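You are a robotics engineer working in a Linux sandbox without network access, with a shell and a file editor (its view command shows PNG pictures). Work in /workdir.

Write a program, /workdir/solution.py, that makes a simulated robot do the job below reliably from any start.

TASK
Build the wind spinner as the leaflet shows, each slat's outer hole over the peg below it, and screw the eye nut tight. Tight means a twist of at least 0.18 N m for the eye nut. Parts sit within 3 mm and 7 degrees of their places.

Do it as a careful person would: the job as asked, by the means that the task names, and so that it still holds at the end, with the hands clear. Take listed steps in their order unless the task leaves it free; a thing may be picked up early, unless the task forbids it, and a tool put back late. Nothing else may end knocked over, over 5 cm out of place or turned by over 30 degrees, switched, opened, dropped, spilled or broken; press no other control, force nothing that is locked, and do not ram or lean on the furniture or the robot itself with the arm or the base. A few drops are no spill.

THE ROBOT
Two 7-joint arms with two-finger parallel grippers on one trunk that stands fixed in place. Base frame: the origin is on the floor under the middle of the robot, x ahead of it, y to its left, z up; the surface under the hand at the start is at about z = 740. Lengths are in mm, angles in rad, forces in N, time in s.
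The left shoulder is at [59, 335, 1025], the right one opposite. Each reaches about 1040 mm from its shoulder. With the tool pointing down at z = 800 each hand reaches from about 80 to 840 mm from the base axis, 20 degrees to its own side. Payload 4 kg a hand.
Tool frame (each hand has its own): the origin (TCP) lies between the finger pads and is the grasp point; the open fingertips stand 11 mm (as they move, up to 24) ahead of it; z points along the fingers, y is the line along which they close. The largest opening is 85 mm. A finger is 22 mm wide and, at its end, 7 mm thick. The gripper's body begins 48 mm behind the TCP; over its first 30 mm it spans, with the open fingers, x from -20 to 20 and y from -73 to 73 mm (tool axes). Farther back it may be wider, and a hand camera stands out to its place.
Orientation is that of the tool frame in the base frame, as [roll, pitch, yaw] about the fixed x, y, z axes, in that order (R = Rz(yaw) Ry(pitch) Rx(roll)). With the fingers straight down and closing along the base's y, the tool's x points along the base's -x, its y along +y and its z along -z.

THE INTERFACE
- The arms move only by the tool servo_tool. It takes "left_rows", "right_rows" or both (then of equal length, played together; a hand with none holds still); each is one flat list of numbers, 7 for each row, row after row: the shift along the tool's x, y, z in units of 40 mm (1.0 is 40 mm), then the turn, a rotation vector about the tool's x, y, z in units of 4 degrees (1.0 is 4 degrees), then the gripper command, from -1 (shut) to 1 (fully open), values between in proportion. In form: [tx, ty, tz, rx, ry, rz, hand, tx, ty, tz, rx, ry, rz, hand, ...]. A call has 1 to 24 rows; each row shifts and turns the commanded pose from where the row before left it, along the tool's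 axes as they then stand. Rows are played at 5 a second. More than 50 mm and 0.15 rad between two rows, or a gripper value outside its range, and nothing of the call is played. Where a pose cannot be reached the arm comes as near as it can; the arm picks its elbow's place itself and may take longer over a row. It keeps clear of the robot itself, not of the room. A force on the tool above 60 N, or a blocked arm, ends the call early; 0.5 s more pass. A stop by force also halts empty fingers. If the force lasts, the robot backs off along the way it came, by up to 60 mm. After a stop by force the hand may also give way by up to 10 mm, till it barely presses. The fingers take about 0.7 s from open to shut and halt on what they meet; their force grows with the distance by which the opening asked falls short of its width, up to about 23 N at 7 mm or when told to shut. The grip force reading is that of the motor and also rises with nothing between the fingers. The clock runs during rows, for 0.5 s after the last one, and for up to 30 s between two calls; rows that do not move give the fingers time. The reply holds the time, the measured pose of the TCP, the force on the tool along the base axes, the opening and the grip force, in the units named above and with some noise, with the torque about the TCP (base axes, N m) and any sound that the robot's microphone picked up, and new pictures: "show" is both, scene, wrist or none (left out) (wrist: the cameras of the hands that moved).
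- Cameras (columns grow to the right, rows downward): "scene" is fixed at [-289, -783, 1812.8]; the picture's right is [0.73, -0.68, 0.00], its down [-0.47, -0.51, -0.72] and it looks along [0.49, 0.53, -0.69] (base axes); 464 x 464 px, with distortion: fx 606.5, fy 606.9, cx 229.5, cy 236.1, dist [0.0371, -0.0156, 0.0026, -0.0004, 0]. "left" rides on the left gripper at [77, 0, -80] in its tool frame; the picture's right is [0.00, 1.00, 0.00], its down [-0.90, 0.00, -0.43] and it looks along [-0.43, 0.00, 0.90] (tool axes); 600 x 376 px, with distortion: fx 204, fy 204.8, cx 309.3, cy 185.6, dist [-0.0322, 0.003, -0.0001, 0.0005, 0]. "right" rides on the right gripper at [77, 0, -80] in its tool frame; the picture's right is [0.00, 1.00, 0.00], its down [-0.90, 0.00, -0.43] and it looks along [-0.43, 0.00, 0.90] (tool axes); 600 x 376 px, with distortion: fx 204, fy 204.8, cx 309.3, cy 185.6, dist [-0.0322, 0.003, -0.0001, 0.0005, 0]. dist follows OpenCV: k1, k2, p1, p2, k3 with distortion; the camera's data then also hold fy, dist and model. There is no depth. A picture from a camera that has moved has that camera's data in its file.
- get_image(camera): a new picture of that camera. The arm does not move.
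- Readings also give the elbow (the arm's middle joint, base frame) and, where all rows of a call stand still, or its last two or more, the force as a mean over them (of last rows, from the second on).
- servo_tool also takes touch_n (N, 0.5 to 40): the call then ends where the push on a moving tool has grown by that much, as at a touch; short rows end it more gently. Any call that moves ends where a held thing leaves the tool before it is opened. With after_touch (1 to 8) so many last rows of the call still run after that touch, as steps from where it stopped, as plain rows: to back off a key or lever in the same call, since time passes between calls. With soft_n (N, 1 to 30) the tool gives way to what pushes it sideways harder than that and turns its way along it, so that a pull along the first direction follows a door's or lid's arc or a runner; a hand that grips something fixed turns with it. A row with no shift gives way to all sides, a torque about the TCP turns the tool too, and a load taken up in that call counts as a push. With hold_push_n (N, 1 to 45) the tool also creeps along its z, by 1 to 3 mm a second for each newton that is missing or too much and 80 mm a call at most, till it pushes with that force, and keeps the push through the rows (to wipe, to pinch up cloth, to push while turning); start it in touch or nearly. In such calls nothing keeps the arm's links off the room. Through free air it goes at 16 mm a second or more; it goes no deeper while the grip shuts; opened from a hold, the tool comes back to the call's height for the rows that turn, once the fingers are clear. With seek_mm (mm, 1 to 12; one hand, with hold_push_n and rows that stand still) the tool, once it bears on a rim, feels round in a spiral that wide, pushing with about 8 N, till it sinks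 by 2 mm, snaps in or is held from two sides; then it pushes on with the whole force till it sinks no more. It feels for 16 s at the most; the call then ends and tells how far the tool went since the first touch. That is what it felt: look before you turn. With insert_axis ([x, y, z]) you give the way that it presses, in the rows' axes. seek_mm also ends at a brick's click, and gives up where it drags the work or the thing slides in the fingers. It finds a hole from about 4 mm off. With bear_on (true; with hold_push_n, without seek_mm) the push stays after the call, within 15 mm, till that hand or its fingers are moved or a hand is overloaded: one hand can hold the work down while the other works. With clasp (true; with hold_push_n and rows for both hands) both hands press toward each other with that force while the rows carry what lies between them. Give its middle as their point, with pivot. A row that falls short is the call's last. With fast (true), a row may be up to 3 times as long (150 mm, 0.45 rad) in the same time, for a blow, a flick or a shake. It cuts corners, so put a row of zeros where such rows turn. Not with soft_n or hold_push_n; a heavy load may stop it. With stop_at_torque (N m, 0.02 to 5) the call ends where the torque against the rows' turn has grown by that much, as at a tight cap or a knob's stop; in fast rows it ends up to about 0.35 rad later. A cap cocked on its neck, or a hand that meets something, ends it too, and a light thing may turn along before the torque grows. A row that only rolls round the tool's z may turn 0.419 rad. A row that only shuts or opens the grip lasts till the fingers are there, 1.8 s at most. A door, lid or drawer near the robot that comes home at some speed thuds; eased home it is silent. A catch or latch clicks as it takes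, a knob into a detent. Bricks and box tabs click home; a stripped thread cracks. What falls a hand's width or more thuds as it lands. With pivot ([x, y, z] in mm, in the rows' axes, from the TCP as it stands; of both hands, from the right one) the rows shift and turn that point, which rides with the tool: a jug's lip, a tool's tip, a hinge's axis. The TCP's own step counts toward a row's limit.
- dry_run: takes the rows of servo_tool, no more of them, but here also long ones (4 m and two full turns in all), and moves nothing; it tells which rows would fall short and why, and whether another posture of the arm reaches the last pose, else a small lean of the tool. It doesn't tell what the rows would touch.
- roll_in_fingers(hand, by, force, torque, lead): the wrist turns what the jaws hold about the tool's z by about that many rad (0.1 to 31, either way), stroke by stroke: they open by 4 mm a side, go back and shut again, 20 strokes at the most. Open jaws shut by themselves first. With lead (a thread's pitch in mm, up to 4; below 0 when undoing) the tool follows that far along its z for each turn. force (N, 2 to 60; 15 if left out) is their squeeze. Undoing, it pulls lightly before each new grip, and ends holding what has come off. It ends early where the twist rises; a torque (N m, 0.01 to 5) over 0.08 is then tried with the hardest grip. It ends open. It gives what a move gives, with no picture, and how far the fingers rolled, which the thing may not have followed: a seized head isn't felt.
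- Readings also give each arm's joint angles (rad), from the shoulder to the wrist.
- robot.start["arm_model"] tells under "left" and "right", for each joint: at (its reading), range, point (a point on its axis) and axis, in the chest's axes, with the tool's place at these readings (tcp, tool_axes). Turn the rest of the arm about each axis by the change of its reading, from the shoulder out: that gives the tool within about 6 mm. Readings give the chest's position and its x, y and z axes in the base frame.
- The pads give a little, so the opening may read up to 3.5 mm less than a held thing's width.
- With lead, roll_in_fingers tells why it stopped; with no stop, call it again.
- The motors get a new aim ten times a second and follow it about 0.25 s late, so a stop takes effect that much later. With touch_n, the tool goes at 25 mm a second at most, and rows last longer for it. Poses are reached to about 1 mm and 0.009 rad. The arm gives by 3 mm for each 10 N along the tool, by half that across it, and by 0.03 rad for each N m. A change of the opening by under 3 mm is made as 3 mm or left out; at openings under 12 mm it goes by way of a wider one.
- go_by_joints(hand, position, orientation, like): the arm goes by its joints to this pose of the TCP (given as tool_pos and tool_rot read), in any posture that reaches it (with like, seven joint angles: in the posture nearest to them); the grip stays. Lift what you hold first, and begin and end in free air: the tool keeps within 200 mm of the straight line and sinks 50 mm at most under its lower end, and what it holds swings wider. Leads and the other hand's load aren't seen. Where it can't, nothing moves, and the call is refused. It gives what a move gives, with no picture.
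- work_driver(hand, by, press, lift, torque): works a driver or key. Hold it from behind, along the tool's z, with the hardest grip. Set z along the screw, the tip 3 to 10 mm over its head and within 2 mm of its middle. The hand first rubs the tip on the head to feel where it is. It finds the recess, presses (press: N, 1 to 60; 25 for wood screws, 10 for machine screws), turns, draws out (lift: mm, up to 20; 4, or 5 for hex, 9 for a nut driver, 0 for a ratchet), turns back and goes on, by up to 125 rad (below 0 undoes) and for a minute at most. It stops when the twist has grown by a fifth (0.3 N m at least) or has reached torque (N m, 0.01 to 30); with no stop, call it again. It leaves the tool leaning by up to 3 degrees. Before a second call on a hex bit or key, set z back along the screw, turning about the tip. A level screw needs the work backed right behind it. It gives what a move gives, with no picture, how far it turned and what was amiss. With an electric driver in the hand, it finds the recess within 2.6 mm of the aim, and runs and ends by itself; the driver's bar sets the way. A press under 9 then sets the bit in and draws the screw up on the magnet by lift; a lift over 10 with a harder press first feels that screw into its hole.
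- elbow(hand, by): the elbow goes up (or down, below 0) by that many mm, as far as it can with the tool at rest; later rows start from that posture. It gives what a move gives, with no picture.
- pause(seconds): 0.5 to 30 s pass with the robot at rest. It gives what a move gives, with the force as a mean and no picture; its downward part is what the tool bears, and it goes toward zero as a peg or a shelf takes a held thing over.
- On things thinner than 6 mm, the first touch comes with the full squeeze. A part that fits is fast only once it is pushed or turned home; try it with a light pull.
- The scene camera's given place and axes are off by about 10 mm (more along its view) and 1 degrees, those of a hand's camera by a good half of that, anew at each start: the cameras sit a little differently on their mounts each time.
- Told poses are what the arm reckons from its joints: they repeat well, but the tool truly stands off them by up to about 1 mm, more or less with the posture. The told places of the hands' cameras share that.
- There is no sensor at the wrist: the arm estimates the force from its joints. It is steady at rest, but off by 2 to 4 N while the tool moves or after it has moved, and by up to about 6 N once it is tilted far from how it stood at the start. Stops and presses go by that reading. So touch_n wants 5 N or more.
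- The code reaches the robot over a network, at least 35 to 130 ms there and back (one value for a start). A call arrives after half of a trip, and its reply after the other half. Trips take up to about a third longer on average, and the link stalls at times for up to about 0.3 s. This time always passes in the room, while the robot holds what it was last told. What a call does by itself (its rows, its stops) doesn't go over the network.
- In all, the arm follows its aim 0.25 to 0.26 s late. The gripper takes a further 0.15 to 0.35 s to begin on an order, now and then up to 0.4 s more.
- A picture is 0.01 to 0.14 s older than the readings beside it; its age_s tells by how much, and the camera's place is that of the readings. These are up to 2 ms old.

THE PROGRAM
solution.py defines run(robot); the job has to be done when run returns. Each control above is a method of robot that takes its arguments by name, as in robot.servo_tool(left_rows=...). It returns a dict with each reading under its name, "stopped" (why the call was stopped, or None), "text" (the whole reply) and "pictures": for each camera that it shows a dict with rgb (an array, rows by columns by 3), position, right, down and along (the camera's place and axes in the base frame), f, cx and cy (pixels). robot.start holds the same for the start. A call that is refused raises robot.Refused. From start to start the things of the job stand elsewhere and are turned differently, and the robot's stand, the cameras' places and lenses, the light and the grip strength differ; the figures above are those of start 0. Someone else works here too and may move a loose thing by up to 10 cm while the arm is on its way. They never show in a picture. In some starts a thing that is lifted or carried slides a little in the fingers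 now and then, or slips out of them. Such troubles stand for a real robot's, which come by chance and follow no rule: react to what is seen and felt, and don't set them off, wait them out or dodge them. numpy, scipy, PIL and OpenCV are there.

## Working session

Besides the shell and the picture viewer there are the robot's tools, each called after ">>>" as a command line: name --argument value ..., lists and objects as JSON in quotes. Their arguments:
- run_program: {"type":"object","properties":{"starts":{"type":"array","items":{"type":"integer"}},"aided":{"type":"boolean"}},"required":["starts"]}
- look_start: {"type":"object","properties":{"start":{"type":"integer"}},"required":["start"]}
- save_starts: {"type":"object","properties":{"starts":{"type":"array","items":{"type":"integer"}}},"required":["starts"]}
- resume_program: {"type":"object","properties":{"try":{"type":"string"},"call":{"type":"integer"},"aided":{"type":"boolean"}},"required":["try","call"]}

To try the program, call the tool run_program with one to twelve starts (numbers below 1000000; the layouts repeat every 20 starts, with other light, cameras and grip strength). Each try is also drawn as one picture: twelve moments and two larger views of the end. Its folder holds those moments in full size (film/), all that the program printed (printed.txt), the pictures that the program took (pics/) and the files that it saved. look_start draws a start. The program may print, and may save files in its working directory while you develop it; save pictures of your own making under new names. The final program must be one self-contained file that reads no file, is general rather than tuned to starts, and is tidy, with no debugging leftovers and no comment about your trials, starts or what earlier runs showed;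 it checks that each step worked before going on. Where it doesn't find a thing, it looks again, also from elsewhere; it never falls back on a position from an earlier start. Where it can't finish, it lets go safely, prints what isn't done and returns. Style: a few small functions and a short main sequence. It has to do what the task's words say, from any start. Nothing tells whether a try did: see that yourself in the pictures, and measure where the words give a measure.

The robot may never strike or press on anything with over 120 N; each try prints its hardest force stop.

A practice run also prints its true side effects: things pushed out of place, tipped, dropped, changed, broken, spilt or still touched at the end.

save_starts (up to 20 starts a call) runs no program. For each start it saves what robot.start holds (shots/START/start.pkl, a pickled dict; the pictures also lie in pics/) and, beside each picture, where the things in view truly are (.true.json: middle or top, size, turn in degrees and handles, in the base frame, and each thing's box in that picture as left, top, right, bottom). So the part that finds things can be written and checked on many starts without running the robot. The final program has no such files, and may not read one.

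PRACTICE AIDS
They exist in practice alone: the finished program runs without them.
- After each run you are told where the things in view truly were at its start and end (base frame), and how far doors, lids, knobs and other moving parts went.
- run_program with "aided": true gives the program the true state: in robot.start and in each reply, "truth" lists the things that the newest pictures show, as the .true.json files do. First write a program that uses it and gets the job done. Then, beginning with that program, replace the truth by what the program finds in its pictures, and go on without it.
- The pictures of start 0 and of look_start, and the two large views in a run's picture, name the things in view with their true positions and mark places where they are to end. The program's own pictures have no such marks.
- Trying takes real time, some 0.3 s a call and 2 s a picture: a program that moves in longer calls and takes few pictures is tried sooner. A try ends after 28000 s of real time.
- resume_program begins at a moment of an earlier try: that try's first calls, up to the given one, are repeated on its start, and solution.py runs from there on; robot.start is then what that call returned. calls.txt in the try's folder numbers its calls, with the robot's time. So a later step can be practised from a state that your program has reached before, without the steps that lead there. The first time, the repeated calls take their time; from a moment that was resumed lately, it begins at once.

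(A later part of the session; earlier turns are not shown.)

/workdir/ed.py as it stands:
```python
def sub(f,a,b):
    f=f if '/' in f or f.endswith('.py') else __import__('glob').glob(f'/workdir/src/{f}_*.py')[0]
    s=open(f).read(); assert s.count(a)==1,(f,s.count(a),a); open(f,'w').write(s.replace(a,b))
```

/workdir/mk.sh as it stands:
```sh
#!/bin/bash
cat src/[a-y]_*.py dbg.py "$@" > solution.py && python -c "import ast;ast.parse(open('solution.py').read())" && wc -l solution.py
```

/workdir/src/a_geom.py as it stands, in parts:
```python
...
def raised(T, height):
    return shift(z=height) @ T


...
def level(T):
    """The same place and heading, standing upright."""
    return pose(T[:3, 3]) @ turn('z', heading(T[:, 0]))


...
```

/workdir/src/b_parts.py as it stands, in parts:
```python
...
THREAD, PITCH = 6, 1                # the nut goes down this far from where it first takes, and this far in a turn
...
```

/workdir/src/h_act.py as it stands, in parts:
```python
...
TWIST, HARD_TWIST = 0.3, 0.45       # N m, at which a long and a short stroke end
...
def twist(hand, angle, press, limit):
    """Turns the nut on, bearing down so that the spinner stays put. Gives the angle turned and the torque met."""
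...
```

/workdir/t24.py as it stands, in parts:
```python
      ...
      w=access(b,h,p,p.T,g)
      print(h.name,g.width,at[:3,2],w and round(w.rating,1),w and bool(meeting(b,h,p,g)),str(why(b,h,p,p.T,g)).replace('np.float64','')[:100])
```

```bash
cd /workdir && grep hold_push runs/038_start82/trace.txt | sed "s/np.float64//g; s/'hold_push_n'://; s/'stop_at_torque'://; s/ q\[[^]]*\]//; s/servo_tool stopped in//" | cut -c1-175; echo; grep -E "^(57[7-9]|58[0-4]) " runs/038_start82/trace.txt | sed "s/ q\[[^]]*\]//" | cut -c1-190; echo;  grep hold_push runs/038_start77/trace.txt | sed "s/np.float64//g; s/'hold_push_n'://; s/'stop_at_torque'://; s/ q\[[^]]*\]//; s/servo_tool stopped in//" | cut -c1-175
```

```text
482 1080.8 servo r n24 { 6,  0.45} p[429.3 -29.8 970.2] r[-179.2    0.6  -77. ] F[-0.4  1.6  5.7] M[-0.39  0.17 -0.14] op6.9 gf39.4 
495 1105.4 servo r n22 { (23.540401709079212),  0.3} p[429.8 -27.5 969. ] r[-179.8    0.2  -50.4] F[-5.   0.5 22.4] M[-0.31  0.21 -0.01] op6.9 gf39.6 
501 1122.7 servo r n24 { (26.687229724424252),  0.3} p[430.3 -27.8 968.4] r[-179.7    0.6  -45.6] F[-5.7  0.8 25.8] M[-0.55  0.18 -0.02] op6.9 gf40.2 
507 1135.9 servo r n24 { (30.339349434422736),  0.3} p[430.9 -28.2 965.4] r[180.    0.  110.3] F[-0.5  0.7  1.7] M[-0.16  0.17  0.04] op6.9 gf39.7 stopped in row 8 (right hand
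512 1142.2 servo r n6 { (30.836620284982125),  0.45} p[431.1 -29.2 969.7] r[179.5   0.1  98.8] F[-6.8 -4.9 29.7] M[-0.42  0.36 -0.07] op6.9 gf39.6 
518 1154.2 servo r n22 { (31.08728932035186),  0.3} p[430.6 -27.2 964.8] r[-179.8    0.   -47.4] F[-5.2  0.4 30.1] M[-0.62  0.33  0.  ] op6.9 gf39.1 
524 1167.3 servo r n24 { (34.12396563454522),  0.3} p[431.  -28.6 964.6] r[-180.     0.   109.6] F[0.  0.5 1. ] M[-0.2   0.2   0.06] op6.9 gf39.7 stopped in row 8 (right hand)
529 1173.6 servo r n6 { (34.60333155400677),  0.45} p[431.4 -29.  964.5] r[179.7  -0.1  97.8] F[-6.4 -4.6 28.1] M[-0.59  0.33  0.1 ] op6.9 gf39.9 
535 1187.0 servo r n20 { (34.84683861693737),  0.3} p[430.1 -26.3 964.2] r[-179.7   -0.1  -46.4] F[-5.8  2.3 33.3] M[-0.66  0.08  0.01] op6.9 gf39.7 
541 1204.5 servo r n24 { (35.0),  0.3} p[430.5 -26.7 963.9] r[-179.7   -0.1  -42.4] F[-4.6  0.7 33.4] M[-0.54  0.29  0.04] op6.9 gf40.2 
547 1219.9 servo r n24 { (35.0),  0.3} p[431.  -27.9 963.5] r[-180.    -0.2   72. ] F[-0.9  1.2  0.9] M[-0.31  0.04  0.06] op6.9 gf40.3 stopped in row 13 (right hand): the tor
552 1226.3 servo r n6 { (35.0),  0.45} p[431.  -28.4 963.8] r[-180.    -0.7   59.9] F[-8.9 -1.9 32.7] M[-0.45  0.17  0.01] op6.9 gf39.8 
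558 1236.3 servo r n18 { (35.0),  0.3} p[430.9 -26.2 963.3] r[-179.6   -0.2  -49.2] F[-5.8  1.4 35.8] M[-0.5   0.34 -0.02] op6.9 gf39.8 
564 1255.2 servo r n24 { (35.0),  0.3} p[431.1 -26.8 962.9] r[-179.7   -0.1  -41.5] F[-4.3  2.9 35. ] M[-0.74  0.31  0.01] op6.9 gf40.0 
570 1267.4 servo r n24 { (35.0),  0.3} p[431.7 -27.6 962.7] r[-180.     0.   131.2] F[-0.3  2.4  0.4] M[-0.37  0.15  0.15] op6.9 gf39.6 stopped in row 6 (right hand): the torq
575 1274.0 servo r n6 { (35.0),  0.45} p[432.3 -28.7 962.8] r[179.6   0.2 119.6] F[-4.6 -2.8 31.7] M[-0.54  0.36 -0.07] op6.9 gf40.0 
581 1281.1 servo r n22 { (35.0),  0.3} p[432.4 -29.  962.9] r[179.8   0.1 118.2] F[0.8 1.4 1.2] M[-0.27  0.21  0.11] op6.9 gf39.8 stopped in row 6 (right hand): the force on t
586 1291.5 servo r n22 { (35.0),  0.3} p[431.  -26.9 962.4] r[-179.5   -0.4  -42.8] F[-6.1  0.8 36.9] M[-0.63  0.41 -0.11] op6.9 gf39.6 
592 1308.0 servo r n24 { (35.0),  0.3} p[431.9 -27.5 961.9] r[180.   -0.1  16.7] F[0.  1.3 0.7] M[-0.29  0.18  0.  ] op6.9 gf40.0 stopped in row 18 (right hand): the torque gr
597 1314.4 servo r n6 { (35.0),  0.45} p[431.9 -27.7 962.1] r[-179.8   -0.8    4.7] F[-6.6 -0.4 32.3] M[-0.61  0.26  0.  ] op6.9 gf39.8 
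603 1323.2 servo r n12 { (35.0),  0.3} p[431.2 -27.4 961.9] r[-179.6   -0.1  -54.3] F[-5.3  2.1 35.8] M[-0.45  0.2   0.05] op6.9 gf39.8 
609 1340.1 servo r n24 { (35.0),  0.3} p[431.1 -27.7 961.4] r[-179.6   -0.2  -41.9] F[-3.   1.9 33.1] M[-0.79  0.39 -0.01] op6.9 gf39.6 
615 1356.2 servo r n24 { (35.0),  0.3} p[431.4 -28.5 961. ] r[180.   -0.1  56.7] F[ 0.6  2.  -0.7] M[-0.37  0.14  0.04] op6.9 gf39.5 stopped in row 14 (right hand): the torque
620 1363.1 servo r n6 { (35.0),  0.45} p[431.7 -28.3 961.3] r[180.   -0.4  45. ] F[-6.9 -1.7 32.2] M[-0.22  0.26  0.  ] op6.9 gf39.5 
626 1372.6 servo r n16 { (35.0),  0.3} p[430.1 -28.3 961. ] r[180.   -0.5  -5.3] F[-1.   1.   0.3] M[-0.19  0.18  0.08] op6.9 gf40.0 stopped in row 11 (right hand): the torque
632 1380.0 servo r n6 { (35.0),  0.45} p[431.5 -28.4 961. ] r[-179.8   -0.2  -17.3] F[-5.4  0.2 32.5] M[-0.32  0.09  0.  ] op6.9 gf39.4 
638 1389.2 servo r n10 { (35.0),  0.3} p[431.8 -28.2 960.9] r[-179.8   -0.1  -56.3] F[-4.9 -0.3 35.8] M[-0.64  0.22  0.  ] op6.9 gf40.1 
644 1402.1 servo r n24 { (35.0),  0.3} p[432.1 -29.3 961. ] r[179.9  -0.1 119.3] F[-0.5  1.7  2.6] M[-0.22  0.1   0.01] op6.9 gf39.9 stopped in row 6 (right hand): the force o
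650 1411.4 servo r n22 { (35.0),  0.3} p[431.  -28.  960.7] r[180.    0.   98.3] F[-1.   0.5  2.8] M[-0.21  0.26  0.16] op6.9 gf39.4 stopped in row 7 (right hand): the torque 
656 1418.8 servo r n6 { (35.0),  0.45} p[431.1 -29.2 960.6] r[179.8  -0.1  86.7] F[-6.5 -4.4 33.5] M[-0.48  0.43  0.13] op6.9 gf39.5 
662 1426.8 servo r n6 { (35.0),  0.45} p[431.4 -28.1 960.6] r[179.8  -0.3  74.6] F[-6.7 -2.7 32.3] M[-0.39  0.21  0.24] op6.9 gf39.8 
668 1434.9 servo r n6 { (35.0),  0.45} p[430.9 -28.9 960.7] r[180.   -0.2  63. ] F[0.4 1.  0. ] M[-0.16  0.18  0.19] op6.9 gf39.7 stopped in row 6 (right hand): the torque gre
673 1441.6 servo r n6 { (35.0),  0.45} p[431.7 -28.4 960.9] r[179.9  -0.7  59.6] F[-1.8  0.1  1. ] M[-0.14  0.11  0.03] op6.9 gf40.2 stopped in row 6 (right hand): the torque 

577 1276.3 servo r n1  p[431.4 -29.6 960.9] r[179.8   0.1 119.5] F[-1.   1.2 -0.1] M[-0.26 -0.1  -0.01] op46.1 gf0.0 
578 1277.1 servo r n1  p[429.7 -29.9 965.1] r[-179.6   -0.3  119.5] F[-0.8  0.   0. ] M[ 0.04 -0.08 -0.02] op46.1 gf0.1 
579 1277.9 servo r n1  p[431.1 -29.8 966.1] r[179.8   0.1 119.5] F[-1.3  0.5 -0.2] M[-0.09 -0.11  0.  ] op46.1 gf0.1 
580 1279.3 servo r n1  p[431.6 -29.5 966.1] r[179.7   0.1 119.5] F[ 0.5  1.5 -0.3] M[-0.06 -0.16  0.  ] op6.9 gf39.8 
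581 1281.1 servo r n22 {'hold_push_n': np.float64(35.0), 'stop_at_torque': 0.3} p[432.4 -29.  962.9] r[179.8   0.1 118.2] F[0.8 1.4 1.2] M[-0.27  0.21  0.11] op6.9 gf39.8 stopped in row 6 (r
582 1281.9 servo r n1  p[432.4 -29.  962.9] r[179.8   0.1 118.2] F[0.9 1.2 1.2] M[-0.27  0.22  0.08] op6.9 gf39.9 
583 1283.4 servo r n1  p[432.2 -29.1 962.9] r[179.4   0.  118.2] F[0.  1.  0.1] M[-0.2   0.1   0.07] op46.1 gf0.2 
584 1284.2 servo r n1  p[430.5 -28.6 966.4] r[179.9   0.1 118.2] F[-0.4  0.6 -1.6] M[-0.06 -0.12  0.01] op46.1 gf0.1 

379 815.0 servo l n24 { 6,  0.45} p[400.   -1.6 969. ] r[-179.8    0.8 -117.5] F[-0.8  1.2  5.2] M[-0.2  -0.04 -0.16] op6.8 gf33.3 
393 839.0 servo l n24 { (23.540401709079212),  0.3} p[401.8  -0.3 968.6] r[-179.6   -0.1 -116.7] F[-1.9  6.1 23.4] M[-0.03  0.03 -0.12] op6.8 gf33.2 
399 846.6 servo l n10 { (27.285175676138294),  0.3} p[400.6  -2.3 968.4] r[ 179.9    0.1 -153. ] F[-5.3  7.1 27.5] M[-0.08 -0.03 -0.08] op6.8 gf32.7 
404 865.0 servo l n22 { (28.05031306505258),  0.3} p[403.5  -1.4 966.1] r[-179.7    0.4 -136.1] F[-0.4  7.3 26.7] M[ 0.1   0.01 -0.05] op6.8 gf32.6 
410 882.5 servo l n24 { (31.442214443095814),  0.3} p[403.3  -0.7 965. ] r[-179.6    0.  -134. ] F[-0.8  5.  35. ] M[ 0.07 -0.02 -0.22] op6.8 gf33.3 
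416 898.4 servo l n24 { (35.0),  0.3} p[403.5  -0.4 964.5] r[-179.8    0.3 -133.7] F[-0.2  8.9 34.3] M[-0.13  0.19 -0.13] op6.8 gf33.1 
422 917.0 servo l n24 { (35.0),  0.3} p[403.2  -0.8 964. ] r[-179.7    0.1 -133.1] F[-0.1  6.  34.4] M[ 0.23  0.2  -0.09] op6.8 gf32.8 
428 935.0 servo l n24 { (35.0),  0.3} p[402.7  -1.2 963.6] r[-179.7    0.1 -133. ] F[-2.8  6.4 35.3] M[ 0.12  0.09 -0.03] op6.8 gf33.2 
434 950.7 servo l n24 { (35.0),  0.3} p[402.5  -0.8 963. ] r[-179.7    0.1 -133.1] F[-0.7  7.1 33.9] M[-0.09 -0.03 -0.09] op6.8 gf33.0 
440 967.4 servo l n24 { (35.0),  0.3} p[402.5  -1.  962.5] r[-179.6    0.  -133. ] F[ 1.   5.6 34.2] M[0.22 0.36 0.  ] op6.8 gf32.8 
446 985.9 servo l n24 { (35.0),  0.3} p[403.7  -0.8 962.1] r[-179.8    0.1 -132.7] F[ 0.2  8.4 34.7] M[-0.13  0.24 -0.06] op6.8 gf33.1 
452 998.7 servo l n24 { (35.0),  0.3} p[400.7  -1.4 962.2] r[179.9  -0.1   7.7] F[ 0.6 -0.7  0.2] M[-0.01 -0.11 -0.08] op6.8 gf32.6 stopped in row 10 (left hand): the torque g
457 1004.9 servo l n6 { (35.0),  0.45} p[401.8  -2.5 962.5] r[-180.    -0.7   -4.3] F[-5.9  9.  32.8] M[0.24 0.1  0.05] op6.8 gf32.5 
463 1012.3 servo l n6 { (35.0),  0.45} p[400.9  -1.3 962. ] r[179.9  -0.4 -16.4] F[-5.   8.8 32.5] M[-0.11 -0.02 -0.12] op6.8 gf32.9 
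469 1020.1 servo l n18 { (35.0),  0.3} p[401.   -1.3 962.1] r[180.   -0.4 -20.7] F[-0.1  1.9  0.6] M[-0.31 -0.06  0.13] op6.8 gf32.1 stopped in row 6 (left hand): the force on
475 1029.5 servo l n18 { (35.0),  0.3} p[403.5  -0.9 961.7] r[-179.6    0.2 -139.7] F[ 0.1  6.  35.5] M[ 0.12  0.23 -0.06] op6.8 gf33.0 
481 1048.0 servo l n24 { (35.0),  0.3} p[403.   -1.8 961.1] r[-179.6    0.1 -133.6] F[-2.2  5.  34.7] M[0.11 0.02 0.06] op6.8 gf32.9 
487 1061.1 servo l n24 { (35.0),  0.3} p[400.9  -2.8 960.9] r[179.9  -0.1  10.2] F[-1.4  1.8  1.6] M[-0.14  0.11 -0.21] op6.8 gf33.0 stopped in row 9 (left hand): the torque g
493 1068.1 servo l n6 { (35.0),  0.45} p[401.4  -2.8 961.4] r[179.7  -0.5  -0.8] F[-3.2  2.6 31.9] M[0.26 0.09 0.27] op7.2 gf32.6 
499 1075.1 servo l n6 { (35.0),  0.45} p[401.   -0.9 961.1] r[179.9  -0.3  -3.4] F[0.5 1.7 0.3] M[ 0.1  -0.04 -0.01] op6.8 gf33.1 stopped in row 6 (left hand): the torque grew
```

```bash
cd /workdir && python - <<'E'
from ed import sub
sub('h',"""        nut.T = raised(level(nut.T), seat[2, 3] + bench.thread - nut.T[2, 3])
""","""        nut.T = raised(level(nut.T), seat[2, 3] + bench.thread - SNUG - nut.T[2, 3])
""")
sub('h',"""        turned, torque = twist(hand, angle, press, HARD_TWIST if borne else TWIST)
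""","""        turned, torque = twist(hand, angle, press, HARD_TWIST if borne or bench.thread > PITCH else TWIST)
""")
sub('h',"""TWIST, HARD_TWIST = 0.3, 0.45       # N m, at which a long and a short stroke end
""","""TWIST, HARD_TWIST = 0.3, 0.45       # N m, at which the last long strokes end, and all others
SNUG = 2.7      # mm by which the fingers take the ring lower, so that their tips bear on the nut's body
""")
E
./mk.sh; awk 'length>120' src/*.py; sed -n '/^def screw_down/,$p' src/h_act.py
```

```text
1722 solution.py
def screw_down(bench, hand, nut, grasp):
    """Turns the nut stroke by stroke, in short ones once it resists, till it has borne the twist time after time."""
    seat, borne = bench.planned()[0].T, 0
    for _ in range(50):
        nut.T = raised(level(nut.T), seat[2, 3] + bench.thread - SNUG - nut.T[2, 3])
        back = (90, 180) if hand.arm.winding(hand.read('joint angles')) > 60 else (0,)
        hand.must_go(*(nut.T @ turn('z', angle) @ grasp.pose for angle in back))
        nut.T = nut.T @ turn('z', back[-1])
        hand.grab(nut, grasp)
        angle = 12 if borne else min(90 - hand.arm.winding(hand.read('joint angles')), 180)
        press = np.interp(bench.thread, (THREAD - 2, THREAD), (35, 20))
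        turned, torque = twist(hand, angle, press, HARD_TWIST if borne or bench.thread > PITCH else TWIST)
        hand.release(46)
        nut.T, bench.thread = nut.T @ turn('z', -turned), max(bench.thread - turned / 360 * PITCH, 0)
        torque -= hand.read('moment')[2]
        borne = borne + 1 if torque > TIGHT else borne * (torque > SLACK)
        if borne >= (3 if bench.thread < PITCH / 4 else 6):
            return
    raise Mishap('the nut does not get tight')


def screw_tight(bench, nut):
    way = best(access(bench, hand, nut, level(nut.T), grasp) for hand in bench.hands for grasp in nut.proper_grasps())
    if not (way and close_in(bench, nut, way)):
        raise Mishap('no hand can get at the nut')
    way.hand.set_gap(46)
    screw_down(bench, way.hand, nut, way.grasp)
    way.hand.must_go(raised(way.hand.aim, HOVER))
    bench.stack.append(bench.loose.pop())
```

>>> run_program --starts '[87,116,229,232,250,288,239,271]'

```text
start 87: the program ran to its end; ended at 1259 s after 589 calls; force stops 0; side effects: none; picture: runs/044_start87/film.png
truly, at the start (base frame, mm): spinner rod middle [377.0, 29.0, 845.0], turned -10.0 degrees; blue slat middle [501.0, 311.0, 765.0], turned -46.0 degrees; green slat middle [316.0, -240.0, 765.0], turned 90.0 degrees; yellow slat middle [376.0, 270.0, 765.0], turned -90.0 degrees; orange slat middle [496.0, -250.0, 765.0], turned -90.0 degrees; red slat middle [436.0, 280.0, 765.0], turned 90.0 degrees; red slat middle [376.0, -240.0, 765.0], turned -90.0 degrees; orange slat middle [316.0, 313.0, 765.0], turned -76.0 degrees; yellow slat middle [542.0, -278.0, 765.0], turned 89.0 degrees; green slat middle [471.0, 411.0, 765.0], turned -5.0 degrees; blue slat middle [436.0, -220.0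, 765.0], turned -90.0 degrees; pine bead middle [556.0, 220.0, 764.0], turned -90.0 degrees; eye nut middle [441.0, -103.0, 764.0], turned 34.0 degrees; grey work board middle [436.0, 20.0, 747.0], turned -90.0 degrees; wind spinner leaflet middle [698.0, 20.0, 873.0], turned -90.0 degrees
truly, at the end (base frame, mm): spinner rod middle [381.0, 38.0, 845.0], turned -30.0 degrees; blue slat middle [381.0, 38.0, 904.0], turned -32.0 degrees; green slat middle [381.0, 39.0, 800.0], turned 169.0 degrees; yellow slat middle [381.0, 38.0, 813.0], turned 8.0 degrees; orange slat middle [381.0, 38.0, 865.0], turned 89.0 degrees; red slat middle [381.0, 38.0, 839.0], turned 49.0 degrees; red slat middle [381.0, 38.0, 852.0], turned -111.0 degrees; orange slat middle [381.0, 38.0, 826.0], turned -151.0 degrees; yellow slat middle [381.0, 39.0, 878.0], turned -71.0 degrees; green slat middle [381.0, 39.0, 891.0], turned 129.0 degrees; blue slat middle [381.0, 38.0, 787.0], turned -31.0 degrees; pine bead middle [381.0, 38.0, 916.0], turned -104.0 degrees; eye nut middle [381.0, 38.0, 947.0], turned 47.0 degrees
Trying again: the hole does not meet the rod.
The wind spinner is built and its eye nut is tight.

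start 116: the program ran to its end; ended at 1821 s after 688 calls; force stops 0; side effects: none; picture: runs/044_start116/film.png
truly, at the start (base frame, mm): spinner rod middle [476.0, 130.0, 845.0], turned 43.0 degrees; blue slat middle [658.0, 405.0, 762.0], turned -179.0 degrees; green slat middle [372.0, -176.0, 765.0], turned 84.0 degrees; yellow slat middle [634.0, 497.0, 757.0], turned 146.0 degrees; orange slat middle [546.0, -200.0, 765.0], turned -90.0 degrees; red slat middle [505.0, 338.0, 765.0], turned -109.0 degrees; red slat middle [426.0, -190.0, 765.0], turned -90.0 degrees; orange slat middle [366.0, 340.0, 765.0], turned -90.0 degrees; yellow slat middle [606.0, -180.0, 765.0], turned 90.0 degrees; green slat middle [642.0, 324.0, 765.0], turned -5.0 degrees; blue slat middle [486.0, -170.0, 765.0], turned -90.0 degrees; pine bead middle [606.0, 270.0, 764.0], turned -90.0 degrees; eye nut middle [535.0, 21.0, 764.0], turned -53.0 degrees; grey work board middle [486.0, 70.0, 747.0], turned -90.0 degrees; wind spinner leaflet middle [748.0, 70.0, 873.0], turned -90.0 degrees
truly, at the end (base frame, mm): spinner rod middle [477.0, 130.0, 845.0], turned 39.0 degrees; blue slat middle [477.0, 130.0, 904.0], turned 39.0 degrees; green slat middle [477.0, 130.0, 891.0], turned -161.0 degrees; yellow slat middle [477.0, 130.0, 878.0], turned -1.0 degrees; orange slat middle [477.0, 130.0, 865.0], turned 159.0 degrees; red slat middle [477.0, 130.0, 839.0], turned 119.0 degrees; red slat middle [477.0, 130.0, 852.0], turned -41.0 degrees; orange slat middle [477.0, 130.0, 826.0], turned -81.0 degrees; yellow slat middle [477.0, 130.0, 813.0], turned 79.0 degrees; green slat middle [477.0, 130.0, 800.0], turned -121.0 degrees; blue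 slat middle [477.0, 130.0, 787.0], turned 39.0 degrees; pine bead middle [476.0, 130.0, 916.0], turned -77.0 degrees; eye nut middle [477.0, 130.0, 947.0], turned -132.0 degrees
Trying again: the green part is not where it was.
Trying again: the part is not on the rod.
The wind spinner is built and its eye nut is tight.

start 229: the program ran to its end; ended at 1050 s after 476 calls; force stops 0; side effects: none; picture: runs/044_start229/film.png
truly, at the start (base frame, mm): spinner rod middle [458.0, -29.0, 845.0], turned 116.0 degrees; blue slat middle [633.0, 173.0, 765.0], turned 179.0 degrees; green slat middle [366.0, -340.0, 765.0], turned 90.0 degrees; yellow slat middle [429.0, 316.0, 765.0], turned -96.0 degrees; orange slat middle [546.0, -350.0, 765.0], turned -90.0 degrees; red slat middle [486.0, 180.0, 765.0], turned 90.0 degrees; red slat middle [426.0, -340.0, 765.0], turned -90.0 degrees; orange slat middle [386.0, 150.0, 765.0], turned 57.0 degrees; yellow slat middle [606.0, -330.0, 765.0], turned 90.0 degrees; green slat middle [531.0, 288.0, 765.0], turned 91.0 degrees; blue slat middle [479.0, -343.0, 765.0], turned 96.0 degrees; pine bead middle [606.0, 120.0, 764.0], turned -90.0 degrees; eye nut middle [322.0, -160.0, 757.0], turned -71.0 degrees; grey work board middle [486.0, -80.0, 747.0], turned -90.0 degrees; wind spinner leaflet middle [748.0, -80.0, 873.0], turned -90.0 degrees
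truly, at the end (base frame, mm): blue slat middle [461.0, -21.0, 787.0], turned 98.0 degrees; green slat middle [461.0, -21.0, 800.0], turned -62.0 degrees; yellow slat middle [461.0, -22.0, 878.0], turned 58.0 degrees; orange slat middle [461.0, -22.0, 865.0], turned -142.0 degrees; red slat middle [461.0, -22.0, 839.0], turned 179.0 degrees; red slat middle [461.0, -22.0, 852.0], turned 18.0 degrees; orange slat middle [461.0, -22.0, 826.0], turned -22.0 degrees; yellow slat middle [461.0, -22.0, 813.0], turned 138.0 degrees; green slat middle [461.0, -22.0, 891.0], turned -102.0 degrees; blue slat middle [461.0, -22.0, 904.0], turned 99.0 degrees; pine bead middle [460.0, -22.0, 916.0], turned 28.0 degrees; eye nut middle [461.0, -21.0, 947.0], turned -135.0 degrees
The wind spinner is built and its eye nut is tight.

start 232: the program ran to its end; ended at 1080 s after 496 calls; force stops 0; side effects: spinner slat0 is still touched; picture: runs/044_start232/film.png
truly, at the start (base frame, mm): spinner rod middle [485.0, 169.0, 845.0], turned 145.0 degrees; blue slat middle [603.0, 441.0, 761.0], turned -100.0 degrees; green slat middle [357.0, -267.0, 765.0], turned -86.0 degrees; yellow slat middle [383.0, 269.0, 765.0], turned 10.0 degrees; orange slat middle [539.0, -246.0, 765.0], turned -90.0 degrees; red slat middle [489.0, 328.0, 765.0], turned -91.0 degrees; red slat middle [431.0, -262.0, 765.0], turned -92.0 degrees; orange slat middle [533.0, 408.0, 765.0], turned 92.0 degrees; yellow slat middle [618.0, -301.0, 765.0], turned -87.0 degrees; green slat middle [631.0, 271.0, 765.0], turned -1.0 degrees; blue slat middle [480.0, -216.0, 765.0], turned -90.0 degrees; pine bead middle [603.0, 223.0, 764.0], turned -90.0 degrees; eye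 nut middle [433.0, -39.0, 764.0], turned 157.0 degrees; grey work board middle [481.0, 24.0, 747.0], turned -90.0 degrees; wind spinner leaflet middle [748.0, 20.0, 873.0], turned -90.0 degrees
truly, at the end (base frame, mm): spinner rod middle [485.0, 169.0, 845.0], turned 145.0 degrees; blue slat middle [520.0, 291.0, 1332.0], turned -57.0 degrees; green slat middle [357.0, -267.0, 765.0], turned -86.0 degrees; yellow slat middle [383.0, 269.0, 765.0], turned 10.0 degrees; orange slat middle [539.0, -246.0, 765.0], turned -90.0 degrees; red slat middle [489.0, 328.0, 765.0], turned -91.0 degrees; red slat middle [431.0, -262.0, 765.0], turned -92.0 degrees; orange slat middle [533.0, 408.0, 765.0], turned 92.0 degrees; yellow slat middle [618.0, -301.0, 765.0], turned -87.0 degrees; green slat middle [631.0, 271.0, 765.0], turned -1.0 degrees; blue slat middle [480.0, -216.0, 765.0], turned -90.0 degrees; pine bead middle [603.0, 223.0, 764.0], turned -90.0 degrees; eye nut middle [433.0, -39.0, 764.0], turned 157.0 degrees
Trying again: the blue part is not where it was.
Trying again: the part has slipped out of the fingers.
Trying again: the part has slipped out of the fingers.
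Trying again: the hand cannot bring the part to the rod.
Trying again: the right hand found no way.
Trying again: the right hand found no way.
Trying again: the right hand found no way.
Trying again: the right hand found no way.
Trying again: the right hand found no way.
Trying again: the right hand found no way.
Stopped: too much went wrong. Not done: blue, green, yellow, orange, red, red, orange, yellow, green, blue, bead, nut.

start 250: the program ran to its end; ended at 1631 s after 669 calls; force stops 0; side effects: none; picture: runs/044_start250/film.png
truly, at the start (base frame, mm): spinner rod middle [397.0, 34.0, 845.0], turned 28.0 degrees; blue slat middle [613.0, 463.0, 750.0], turned -85.0 degrees; green slat middle [301.0, -283.0, 765.0], turned 73.0 degrees; yellow slat middle [376.0, 320.0, 765.0], turned -90.0 degrees; orange slat middle [496.0, -200.0, 765.0], turned -90.0 degrees; red slat middle [469.0, 474.0, 765.0], turned 153.0 degrees; red slat middle [376.0, -190.0, 765.0], turned -90.0 degrees; orange slat middle [316.0, 340.0, 765.0], turned -90.0 degrees; yellow slat middle [556.0, -180.0, 765.0], turned 90.0 degrees; green slat middle [551.0, 350.0, 765.0], turned -120.0 degrees; blue slat middle [442.0, -210.0, 765.0], turned 104.0 degrees; pine bead middle [556.0, 270.0, 764.0], turned -90.0 degrees; eye nut middle [509.0, -22.0, 764.0], turned 122.0 degrees; grey work board middle [436.0, 70.0, 747.0], turned -90.0 degrees; wind spinner leaflet middle [698.0, 70.0, 873.0], turned -90.0 degrees
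truly, at the end (base frame, mm): spinner rod middle [417.0, 12.0, 845.0], turned -86.0 degrees; blue slat middle [417.0, 12.0, 904.0], turned -86.0 degrees; green slat middle [417.0, 12.0, 800.0], turned 114.0 degrees; yellow slat middle [417.0, 12.0, 878.0], turned -126.0 degrees; orange slat middle [416.0, 12.0, 826.0], turned 154.0 degrees; red slat middle [417.0, 12.0, 852.0], turned -165.0 degrees; red slat middle [417.0, 12.0, 839.0], turned -6.0 degrees; orange slat middle [417.0, 12.0, 865.0], turned 34.0 degrees; yellow slat middle [416.0, 12.0, 813.0], turned -46.0 degrees; green slat middle [417.0, 12.0, 891.0], turned 74.0 degrees; pine bead middle [417.0, 12.0, 916.0], turned 23.0 degrees; eye nut middle [417.0, 12.0, 947.0], turned 37.0 degrees
Trying again: the fingers did not close on the red part.
Trying again: the left hand was stopped on its way.
The wind spinner is built and its eye nut is tight.

start 288: the program ran to its end; ended at 1792 s after 697 calls; force stops 0; side effects: none; picture: runs/044_start288/film.png
truly, at the start (base frame, mm): spinner rod middle [408.0, 119.0, 845.0], turned 81.0 degrees; blue slat middle [511.0, 443.0, 765.0], turned 139.0 degrees; green slat middle [266.0, -190.0, 765.0], turned 90.0 degrees; yellow slat middle [349.0, 464.0, 765.0], turned 177.0 degrees; orange slat middle [446.0, -200.0, 765.0], turned -90.0 degrees; red slat middle [334.0, 291.0, 765.0], turned 98.0 degrees; red slat middle [326.0, -190.0, 765.0], turned -90.0 degrees; orange slat middle [266.0, 340.0, 765.0], turned -90.0 degrees; yellow slat middle [496.0, -208.0, 765.0], turned -86.0 degrees; green slat middle [446.0, 310.0, 765.0], turned -90.0 degrees; blue slat middle [380.0, -197.0, 765.0], turned 93.0 degrees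; pine bead middle [506.0, 270.0, 764.0], turned -90.0 degrees; eye nut middle [502.0, 23.0, 764.0], turned -74.0 degrees; wind spinner leaflet middle [648.0, 70.0, 873.0], turned -90.0 degrees; grey work board middle [386.0, 70.0, 747.0], turned -90.0 degrees
truly, at the end (base frame, mm): spinner rod middle [415.0, 113.0, 845.0], turned 42.0 degrees; blue slat middle [415.0, 113.0, 904.0], turned 44.0 degrees; green slat middle [415.0, 113.0, 891.0], turned -156.0 degrees; yellow slat middle [415.0, 113.0, 878.0], turned 4.0 degrees; orange slat middle [415.0, 113.0, 865.0], turned 164.0 degrees; red slat middle [415.0, 112.0, 839.0], turned 125.0 degrees; red slat middle [415.0, 113.0, 852.0], turned -35.0 degrees; orange slat middle [415.0, 113.0, 826.0], turned -76.0 degrees; yellow slat middle [415.0, 113.0, 813.0], turned 84.0 degrees; green slat middle [415.0, 113.0, 800.0], turned -116.0 degrees; blue slat middle [415.0, 113.0, 787.0], turned 44.0 degrees; pine bead middle [415.0, 113.0, 916.0], turned -169.0 degrees; eye nut middle [415.0, 113.0, 947.0], turned -27.0 degrees
Trying again: the part has slipped out of the fingers.
Trying again: the part has slipped out of the fingers.
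Trying again: the nut part is not where it was.
Trying again: no hand can get at the nut part.
The wind spinner is built and its eye nut is tight.

start 239: the program ran to its end; ended at 1670 s after 626 calls; force stops 0; side effects: none; picture: runs/044_start239/film.png
truly, at the start (base frame, mm): spinner rod middle [377.0, 93.0, 845.0], turned 46.0 degrees; blue slat middle [544.0, 329.0, 765.0], turned -173.0 degrees; green slat middle [297.0, -225.0, 765.0], turned -62.0 degrees; yellow slat middle [375.0, 420.0, 765.0], turned 91.0 degrees; orange slat middle [496.0, -200.0, 765.0], turned -90.0 degrees; red slat middle [443.0, 398.0, 765.0], turned 84.0 degrees; red slat middle [376.0, -190.0, 765.0], turned -90.0 degrees; orange slat middle [316.0, 340.0, 765.0], turned -90.0 degrees; yellow slat middle [568.0, -220.0, 765.0], turned -95.0 degrees; green slat middle [616.0, 424.0, 756.0], turned 93.0 degrees; blue slat middle [436.0, -170.0, 765.0], turned -90.0 degrees; pine bead middle [556.0, 270.0, 764.0], turned -90.0 degrees; eye nut middle [452.0, -61.0, 764.0], turned 162.0 degrees; grey work board middle [436.0, 70.0, 747.0], turned -90.0 degrees; wind spinner leaflet middle [698.0, 70.0, 873.0], turned -90.0 degrees
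truly, at the end (base frame, mm): spinner rod middle [382.0, 88.0, 845.0], turned 31.0 degrees; blue slat middle [382.0, 87.0, 904.0], turned 32.0 degrees; green slat middle [382.0, 88.0, 800.0], turned -128.0 degrees; yellow slat middle [382.0, 88.0, 813.0], turned 71.0 degrees; orange slat middle [382.0, 88.0, 865.0], turned 152.0 degrees; red slat middle [382.0, 88.0, 852.0], turned -48.0 degrees; red slat middle [382.0, 88.0, 839.0], turned 112.0 degrees; orange slat middle [382.0, 88.0, 826.0], turned -88.0 degrees; yellow slat middle [381.0, 88.0, 878.0], turned -8.0 degrees; green slat middle [382.0, 87.0, 891.0], turned -168.0 degrees; blue slat middle [382.0, 88.0, 787.0], turned 31.0 degrees; pine bead middle [381.0, 87.0, 916.0], turned 141.0 degrees; eye nut middle [382.0, 88.0, 947.0], turned 163.0 degrees
Trying again: no hand can get at the green part.
The wind spinner is built and its eye nut is tight.

start 271: the program ran to its end; ended at 1008 s after 466 calls; force stops 0; side effects: none; picture: runs/044_start271/film.png
truly, at the start (base frame, mm): spinner rod middle [397.0, 135.0, 845.0], turned 75.0 degrees; blue slat middle [558.0, 374.0, 761.0], turned 178.0 degrees; green slat middle [249.0, -180.0, 765.0], turned -84.0 degrees; yellow slat middle [319.0, 307.0, 765.0], turned -90.0 degrees; orange slat middle [442.0, -213.0, 765.0], turned -90.0 degrees; red slat middle [379.0, 317.0, 765.0], turned 90.0 degrees; red slat middle [321.0, -203.0, 765.0], turned -90.0 degrees; orange slat middle [259.0, 326.0, 765.0], turned -90.0 degrees; yellow slat middle [501.0, -192.0, 765.0], turned 90.0 degrees; green slat middle [439.0, 297.0, 765.0], turned -90.0 degrees; blue slat middle [381.0, -183.0, 765.0], turned -90.0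 degrees; pine bead middle [499.0, 258.0, 764.0], turned -90.0 degrees; eye nut middle [266.0, 115.0, 764.0], turned 5.0 degrees; grey work board middle [380.0, 57.0, 747.0], turned -90.0 degrees; wind spinner leaflet middle [648.0, 70.0, 873.0], turned -90.0 degrees
truly, at the end (base frame, mm): blue slat middle [400.0, 132.0, 787.0], turned 60.0 degrees; green slat middle [400.0, 133.0, 891.0], turned -142.0 degrees; yellow slat middle [400.0, 132.0, 813.0], turned 100.0 degrees; orange slat middle [400.0, 133.0, 865.0], turned 179.0 degrees; red slat middle [400.0, 133.0, 839.0], turned 140.0 degrees; red slat middle [400.0, 133.0, 852.0], turned -21.0 degrees; orange slat middle [400.0, 133.0, 826.0], turned -60.0 degrees; yellow slat middle [400.0, 133.0, 878.0], turned 19.0 degrees; green slat middle [400.0, 132.0, 800.0], turned -100.0 degrees; blue slat middle [400.0, 133.0, 904.0], turned 59.0 degrees; pine bead middle [400.0, 133.0, 916.0], turned -168.0 degrees; eye nut middle [400.0, 132.0, 947.0], turned -78.0 degrees
The wind spinner is built and its eye nut is tight.
```

```bash
cd /workdir && ls && ls runs | tail -12 && cat lg.sh mk.sh && wc -l src/*.py
```

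```text
col.py
dbg.py
dev.py
e1.py
ed.py
exp2.py
exp3.py
exp4.py
exp5.py
exp_common.py
geo.py
geo2.py
hd.py
leaf.py
lg.sh
lib0.py
mk.sh
mont.py
mont2.py
my
par.sh
pics
rp.py
runs
shots
solution.py
src
start0
surv
t1.py
t10.py
t11.py
t12.py
t13.py
t14.py
t15.py
t16.py
t17.py
t18.py
t19.py
t2.py
t20.py
t21.py
t22.py
t23.py
t24.py
t25.py
t26.py
t27.py
t28.py
t29.py
t3.py
t30.py
t31.py
t32.py
t33.py
t34.py
t35.py
t36.py
t37.py
t38.py
t39.py
t4.py
t40.py
t41.py
t5.py
t6.py
t7.py
t8.py
t9.py
tab.py
vis0.py
x_exp.py
x_nonut.py
x_res.py
038_start85
038_start86
038_start87
038_start90
044_start116
044_start229
044_start232
044_start239
044_start250
044_start271
044_start288
044_start87
#!/bin/bash
# brief log of a run
grep -v -e ' look ' -e 'as was asked; the comman' -e 'borne' -e 'twist' -e 'follow True' -e 'set down; calls 2' -e 'probe \[-\?0\. \+-\?0\.\]' -e '\]  *see ' -e 'picked True' runs/$1*/say.txt | sed 's/F\[.*//; s/ r[0-9]*\]/]/' | cut -c1-${2:-170}
#!/bin/bash
cat src/[a-y]_*.py dbg.py "$@" > solution.py && python -c "import ast;ast.parse(open('solution.py').read())" && wc -l solution.py
  160 src/a_geom.py
  221 src/b_parts.py
  188 src/c_vision.py
  217 src/d_hand.py
  200 src/e_find.py
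  183 src/f_bench.py
  126 src/g_plan.py
  258 src/h_act.py
   79 src/i_main.py
 1632 total
```

```bash
cd /workdir && cat src/d_hand.py
```

```text
# ---------------------------------------------------------------- arms and hands

class Mishap(Exception):
    """A step did not work out. It is worth another try after a fresh look."""


class Halt(Exception):
    """The job cannot go on."""


class Arm:
    """The arm's geometry, to choose postures with a high elbow and room in every joint."""
    SWIVELS = np.array([0, 20, -20, 40, -40, 55, -55])      # of the elbow, from its highest place
    MARGINS = np.array([0.3, 0.1, 0.3, 0.08, 0.3, 0.12, 0.3])

    def __init__(self, start, name):
        model = start['arm_model'][name]
        self.at, self.range, self.axis = (np.array(model[key]) for key in ('at', 'range', 'axis'))
        self.range[3, 0] += 0.3     # keeps the elbow bent
        self.point = np.array(model['point']) + start['chest position']
        self.tool = pose(np.add(model['tcp'], start['chest position']), np.transpose(model['tool_axes']))
        chain = np.vstack([self.point[1::2], self.tool[:3, 3]])
        self.links = norm(np.diff(chain, axis=0), axis=1)
        self.shoulder = np.r_[self.point[0, :2], chain[0, 2]]
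        self.sense = np.sign(self.axis[2] @ (chain[1] - chain[0]))
        self.zero = self.at - self.twists(*self.axis[1:], self.tool[:3, 0])

    def twists(self, *axes):
        """The angle about each joint's axis from the axis before it to the one after it."""
        axes = unit(np.stack(np.broadcast_arrays([1, 0, 0], self.axis[0], *axes), -2))
        before, own, after = axes[..., :-2, :], axes[..., 1:-1, :], axes[..., 2:, :]
        return np.arctan2((np.cross(before, after) * own).sum(-1), (before * after).sum(-1))

    def place(self, joints):
        T = np.eye(4)
        for point, axis, angle in zip(self.point, self.axis, joints - self.at):
            T = T @ pose(point, rotation(axis * angle)) @ pose(-point)
        return T @ self.tool

    def posture(self, *poses):
        """The first pose's joint angles in the posture that suits all poses best, and the room that it leaves.

        The room is 1 where it is ample, 0 at the joints' margins, and -1 at their limits or out of reach.
        """
        (upper, fore, hand), T = self.links, np.array(poses)
        span = T[:, :3, 3] - hand * T[:, :3, 2] - self.shoulder
        far = norm(span, axis=1, keepdims=True)
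        way, ahead = span / far, (upper ** 2 - fore ** 2 + far ** 2) / (2 * far)
        if abs(ahead).max() >= upper:
            return None, -1
        above, swivel = unit([0, 0, 1] - way[:, 2:] * way), np.radians(self.SWIVELS)[:, None, None]
        aside = np.cos(swivel) * above + np.sin(swivel) * np.cross(way, above)
        elbow = ahead * way + np.sqrt(upper ** 2 - ahead ** 2) * aside
        u, f, t = unit(elbow), unit(span - elbow), T[:, :3, 2]
        first = np.cross([0, 0, 1], u) * np.sign((u * way)[..., :2].sum(-1, keepdims=True))
        s = self.sense
        joints = self.zero + self.twists(first, s * u, np.cross(u, f), s * f, np.cross(f, t), s * t, T[:, :3, 0])
        joints = (joints + np.pi) % (2 * np.pi) - np.pi
        room = np.minimum(joints - self.range[:, 0], self.range[:, 1] - joints) / self.MARGINS - 1
        room = room.min((1, 2)).clip(max=1)
        choice = np.argmax(room - abs(self.SWIVELS) / 100)
        return joints[choice, 0], room[choice]

    def room(self, *poses):
        return self.posture(*poses)[1]

    def lifted(self, T, height):
        """The pose so much higher and, at the end of the arm's reach, as much nearer to the shoulder."""
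        T, inward = raised(T, height), unit((self.shoulder - T[:3, 3]) * [1, 1, 0])
        return max(T, pose(inward * height) @ T, key=lambda T: min(self.room(T), 0))

    def winding(self, joints):
        """How far the wrist stands turned from the middle of its range, the way that tightens a nut."""
        return np.degrees(self.sense * joints[6])


class Hand:
    """One arm with its gripper and camera."""

    def __init__(self, robot, name):
        self.robot, self.name, self.arm = robot, name, Arm(robot.start, name)
        self.side = 1 if name == 'left' else -1
        self.reading = robot.start
        self.aim = self.pose            # the commanded pose, from which the next rows count
        self.gap = 85                   # the commanded opening
        self.mount = np.eye(4)          # where the camera truly sits, seen from where it is told to sit
        self.grey = np.array([95., 95, 95])     # how the board looks to the camera
        self.ground = grid(range(300, 580, 8), range(-330, 330, 8), TABLE_Z + 15)      # points on the board
        self.load = None                # the part in the fingers
        self.grip = self.width = None   # its pose in the tool frame, and its width between the fingers
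        self.way_back = []              # to where it was picked up

    def read(self, what):
        return np.array(self.reading[f'{self.name}_{what}'])

    @property
    def pose(self):
        return pose(self.read('tool_pos'), Rotation.from_euler('xyz', self.read('tool_rot')).as_matrix())

    def boxes(self, T):
        """The hand and what it holds, with the tool at the pose."""
        return hand_boxes(T, float(self.read('opening'))) + (self.load.at(T @ self.grip).boxes() if self.load else [])

    def rows(self, path, stride, swing):
        """Rows that lead from the commanded pose through the poses of the path."""
        rows, last = [], self.aim
        for goal in path:
            step = offset(last, goal)
            count = int(np.ceil(max(norm(step[:3]) / stride, np.degrees(norm(step[3:])) / swing, 1e-3)))
            for _ in range(count):
                local = step.reshape(2, 3) @ last[:3, :3] / count
                rows.append([*local[0] / 40, *np.degrees(local[1]) / 4, self.gap / 42.5 - 1])
                last = moved(last, step / count)
        return rows

    def order(self, control, **arguments):
        """Tells whether the robot carried the call through."""
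        try:
            self.reading = control(**arguments)
        except self.robot.Refused:
            return False
        return not self.reading['stopped']

    def go(self, *path, stride=45, swing=8, show='none', **options):
        """Moves along straight lines. Tells whether the hand arrived."""
        rows = self.rows(path, stride, swing)
        calls = ({f'{self.name}_rows': np.ravel(rows[k:k + 24]).tolist()} for k in range(0, len(rows), 24))
        ran = all(self.order(self.robot.servo_tool, **call, show=show, **options) for call in calls)
        return self.arrive(path[-1], ran)

    def swing_to(self, T, joints):
        angles = Rotation.from_matrix(T[:3, :3]).as_euler('xyz')
        return self.arrive(T, self.order(self.robot.go_by_joints, hand=self.name, position=T[:3, 3].tolist(),
                                         orientation=angles.tolist(), like=joints.tolist()))

    def arrive(self, goal, ran):
        """Notes where a move has ended, and checks that the load is still there."""
        miss = offset(self.pose, goal)
        self.aim = goal if ran and norm(miss[:3]) < 8 else self.pose
        if self.load and self.read('opening') < self.width - 5:
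            self.load = None
            raise Mishap('the part has slipped out of the fingers')
        return ran and norm(miss[:3]) < 4 and norm(miss[3:]) < 0.03

    def fly(self, goal, obstacles, then=()):
        """Goes by the joints, as high as the obstacles need, into a posture that suits the poses that follow."""
        for height in min(self.aim[2, 3], goal[2, 3]) + np.arange(0, 300, 25):
            first, last = (self.arm.lifted(T, max(height - T[2, 3], 0)) for T in (self.aim, goal))
            joints = self.arm.posture(last, goal, *then)[0]
            if joints is None:
                break
            way = [self.arm.place(q) for q in np.linspace(self.read('joint angles'), joints, 14)]
            way = [raised(T, up) for T, up in zip(way, np.linspace(first[2, 3] - self.aim[2, 3], 0, 14))]
            if clearance([solid for T in way for solid in self.boxes(T)], obstacles) > 20:
                if first[2, 3] > self.aim[2, 3] + 1:
                    self.go(first)
                legs = np.linspace(self.read('joint angles'), joints, 4)[1:3]
                if (self.swing_to(last, joints)
                        or all(self.swing_to(self.arm.place(q), q) for q in legs) and self.swing_to(last, joints)):
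                    return height <= goal[2, 3] or self.go(goal)
        return False

    def must_go(self, *path):
        """Moves through free air, and makes up for what the last touch has shifted the commanded pose."""
        self.go(*path)
        if not self.reading['stopped'] and 1.5 < norm(offset(self.pose, path[-1]) * [1, 1, 1, 80, 80, 80]) < 8:
            self.aim = self.pose
            self.go(path[-1])
        miss = offset(self.pose, path[-1])
        if norm(miss[:3]) > 4 or norm(miss[3:]) > 0.03:
            raise Mishap(f'the {self.name} hand was stopped on its way')

    def feel(self, goal, force, stride=3):
        """Moves on till the hand meets something, then eases off. Tells how far from the goal it got stuck."""
        self.go(goal, stride=stride, touch_n=force)
        short = norm(offset(self.pose, goal)[:3])
        if norm(offset(self.pose, self.aim)[:3]) > 1.5:
            self.go(self.pose)
        return short

    def set_gap(self, gap):
        self.gap = min(gap, 85)
        self.go(self.aim)
        return float(self.read('opening'))

    def take(self, part, grasp):
        """Feels its way over the part and grips it."""
        at = part.T @ grasp.pose
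        self.must_go(at @ shift(z=-30))
        if self.feel(at, 9, stride=5) > 5:
            raise Mishap(f'the fingers do not get round the {part.name} part')
        self.grab(part, grasp)

    def grab(self, part, grasp):
        if not -4.5 < self.set_gap(0) - grasp.width < 3.5:
            self.release(grasp.width + 10)
            raise Mishap(f'the fingers did not close on the {part.name} part')
        self.load, self.grip, self.width = part, inv(self.pose) @ part.T, grasp.width
        self.grip[1, 3] = inv(grasp.pose)[1, 3]

    def release(self, gap):
        self.load, self.way_back = None, []
        self.set_gap(gap)

    def look(self):
        """Takes a picture, and from it measures how the load sits in the fingers."""
        self.go(self.aim, show='wrist')
        view = View(self.reading['pictures'][self.name], self)
        if self.load:
            held = find_held(self.load.at(view.tool @ self.grip), view)
            if not held:
                raise Mishap('the part has slipped in the fingers')
            self.grip = inv(view.tool) @ held.T
            view.cover += grown(held.boxes(), 1)
        return view
```

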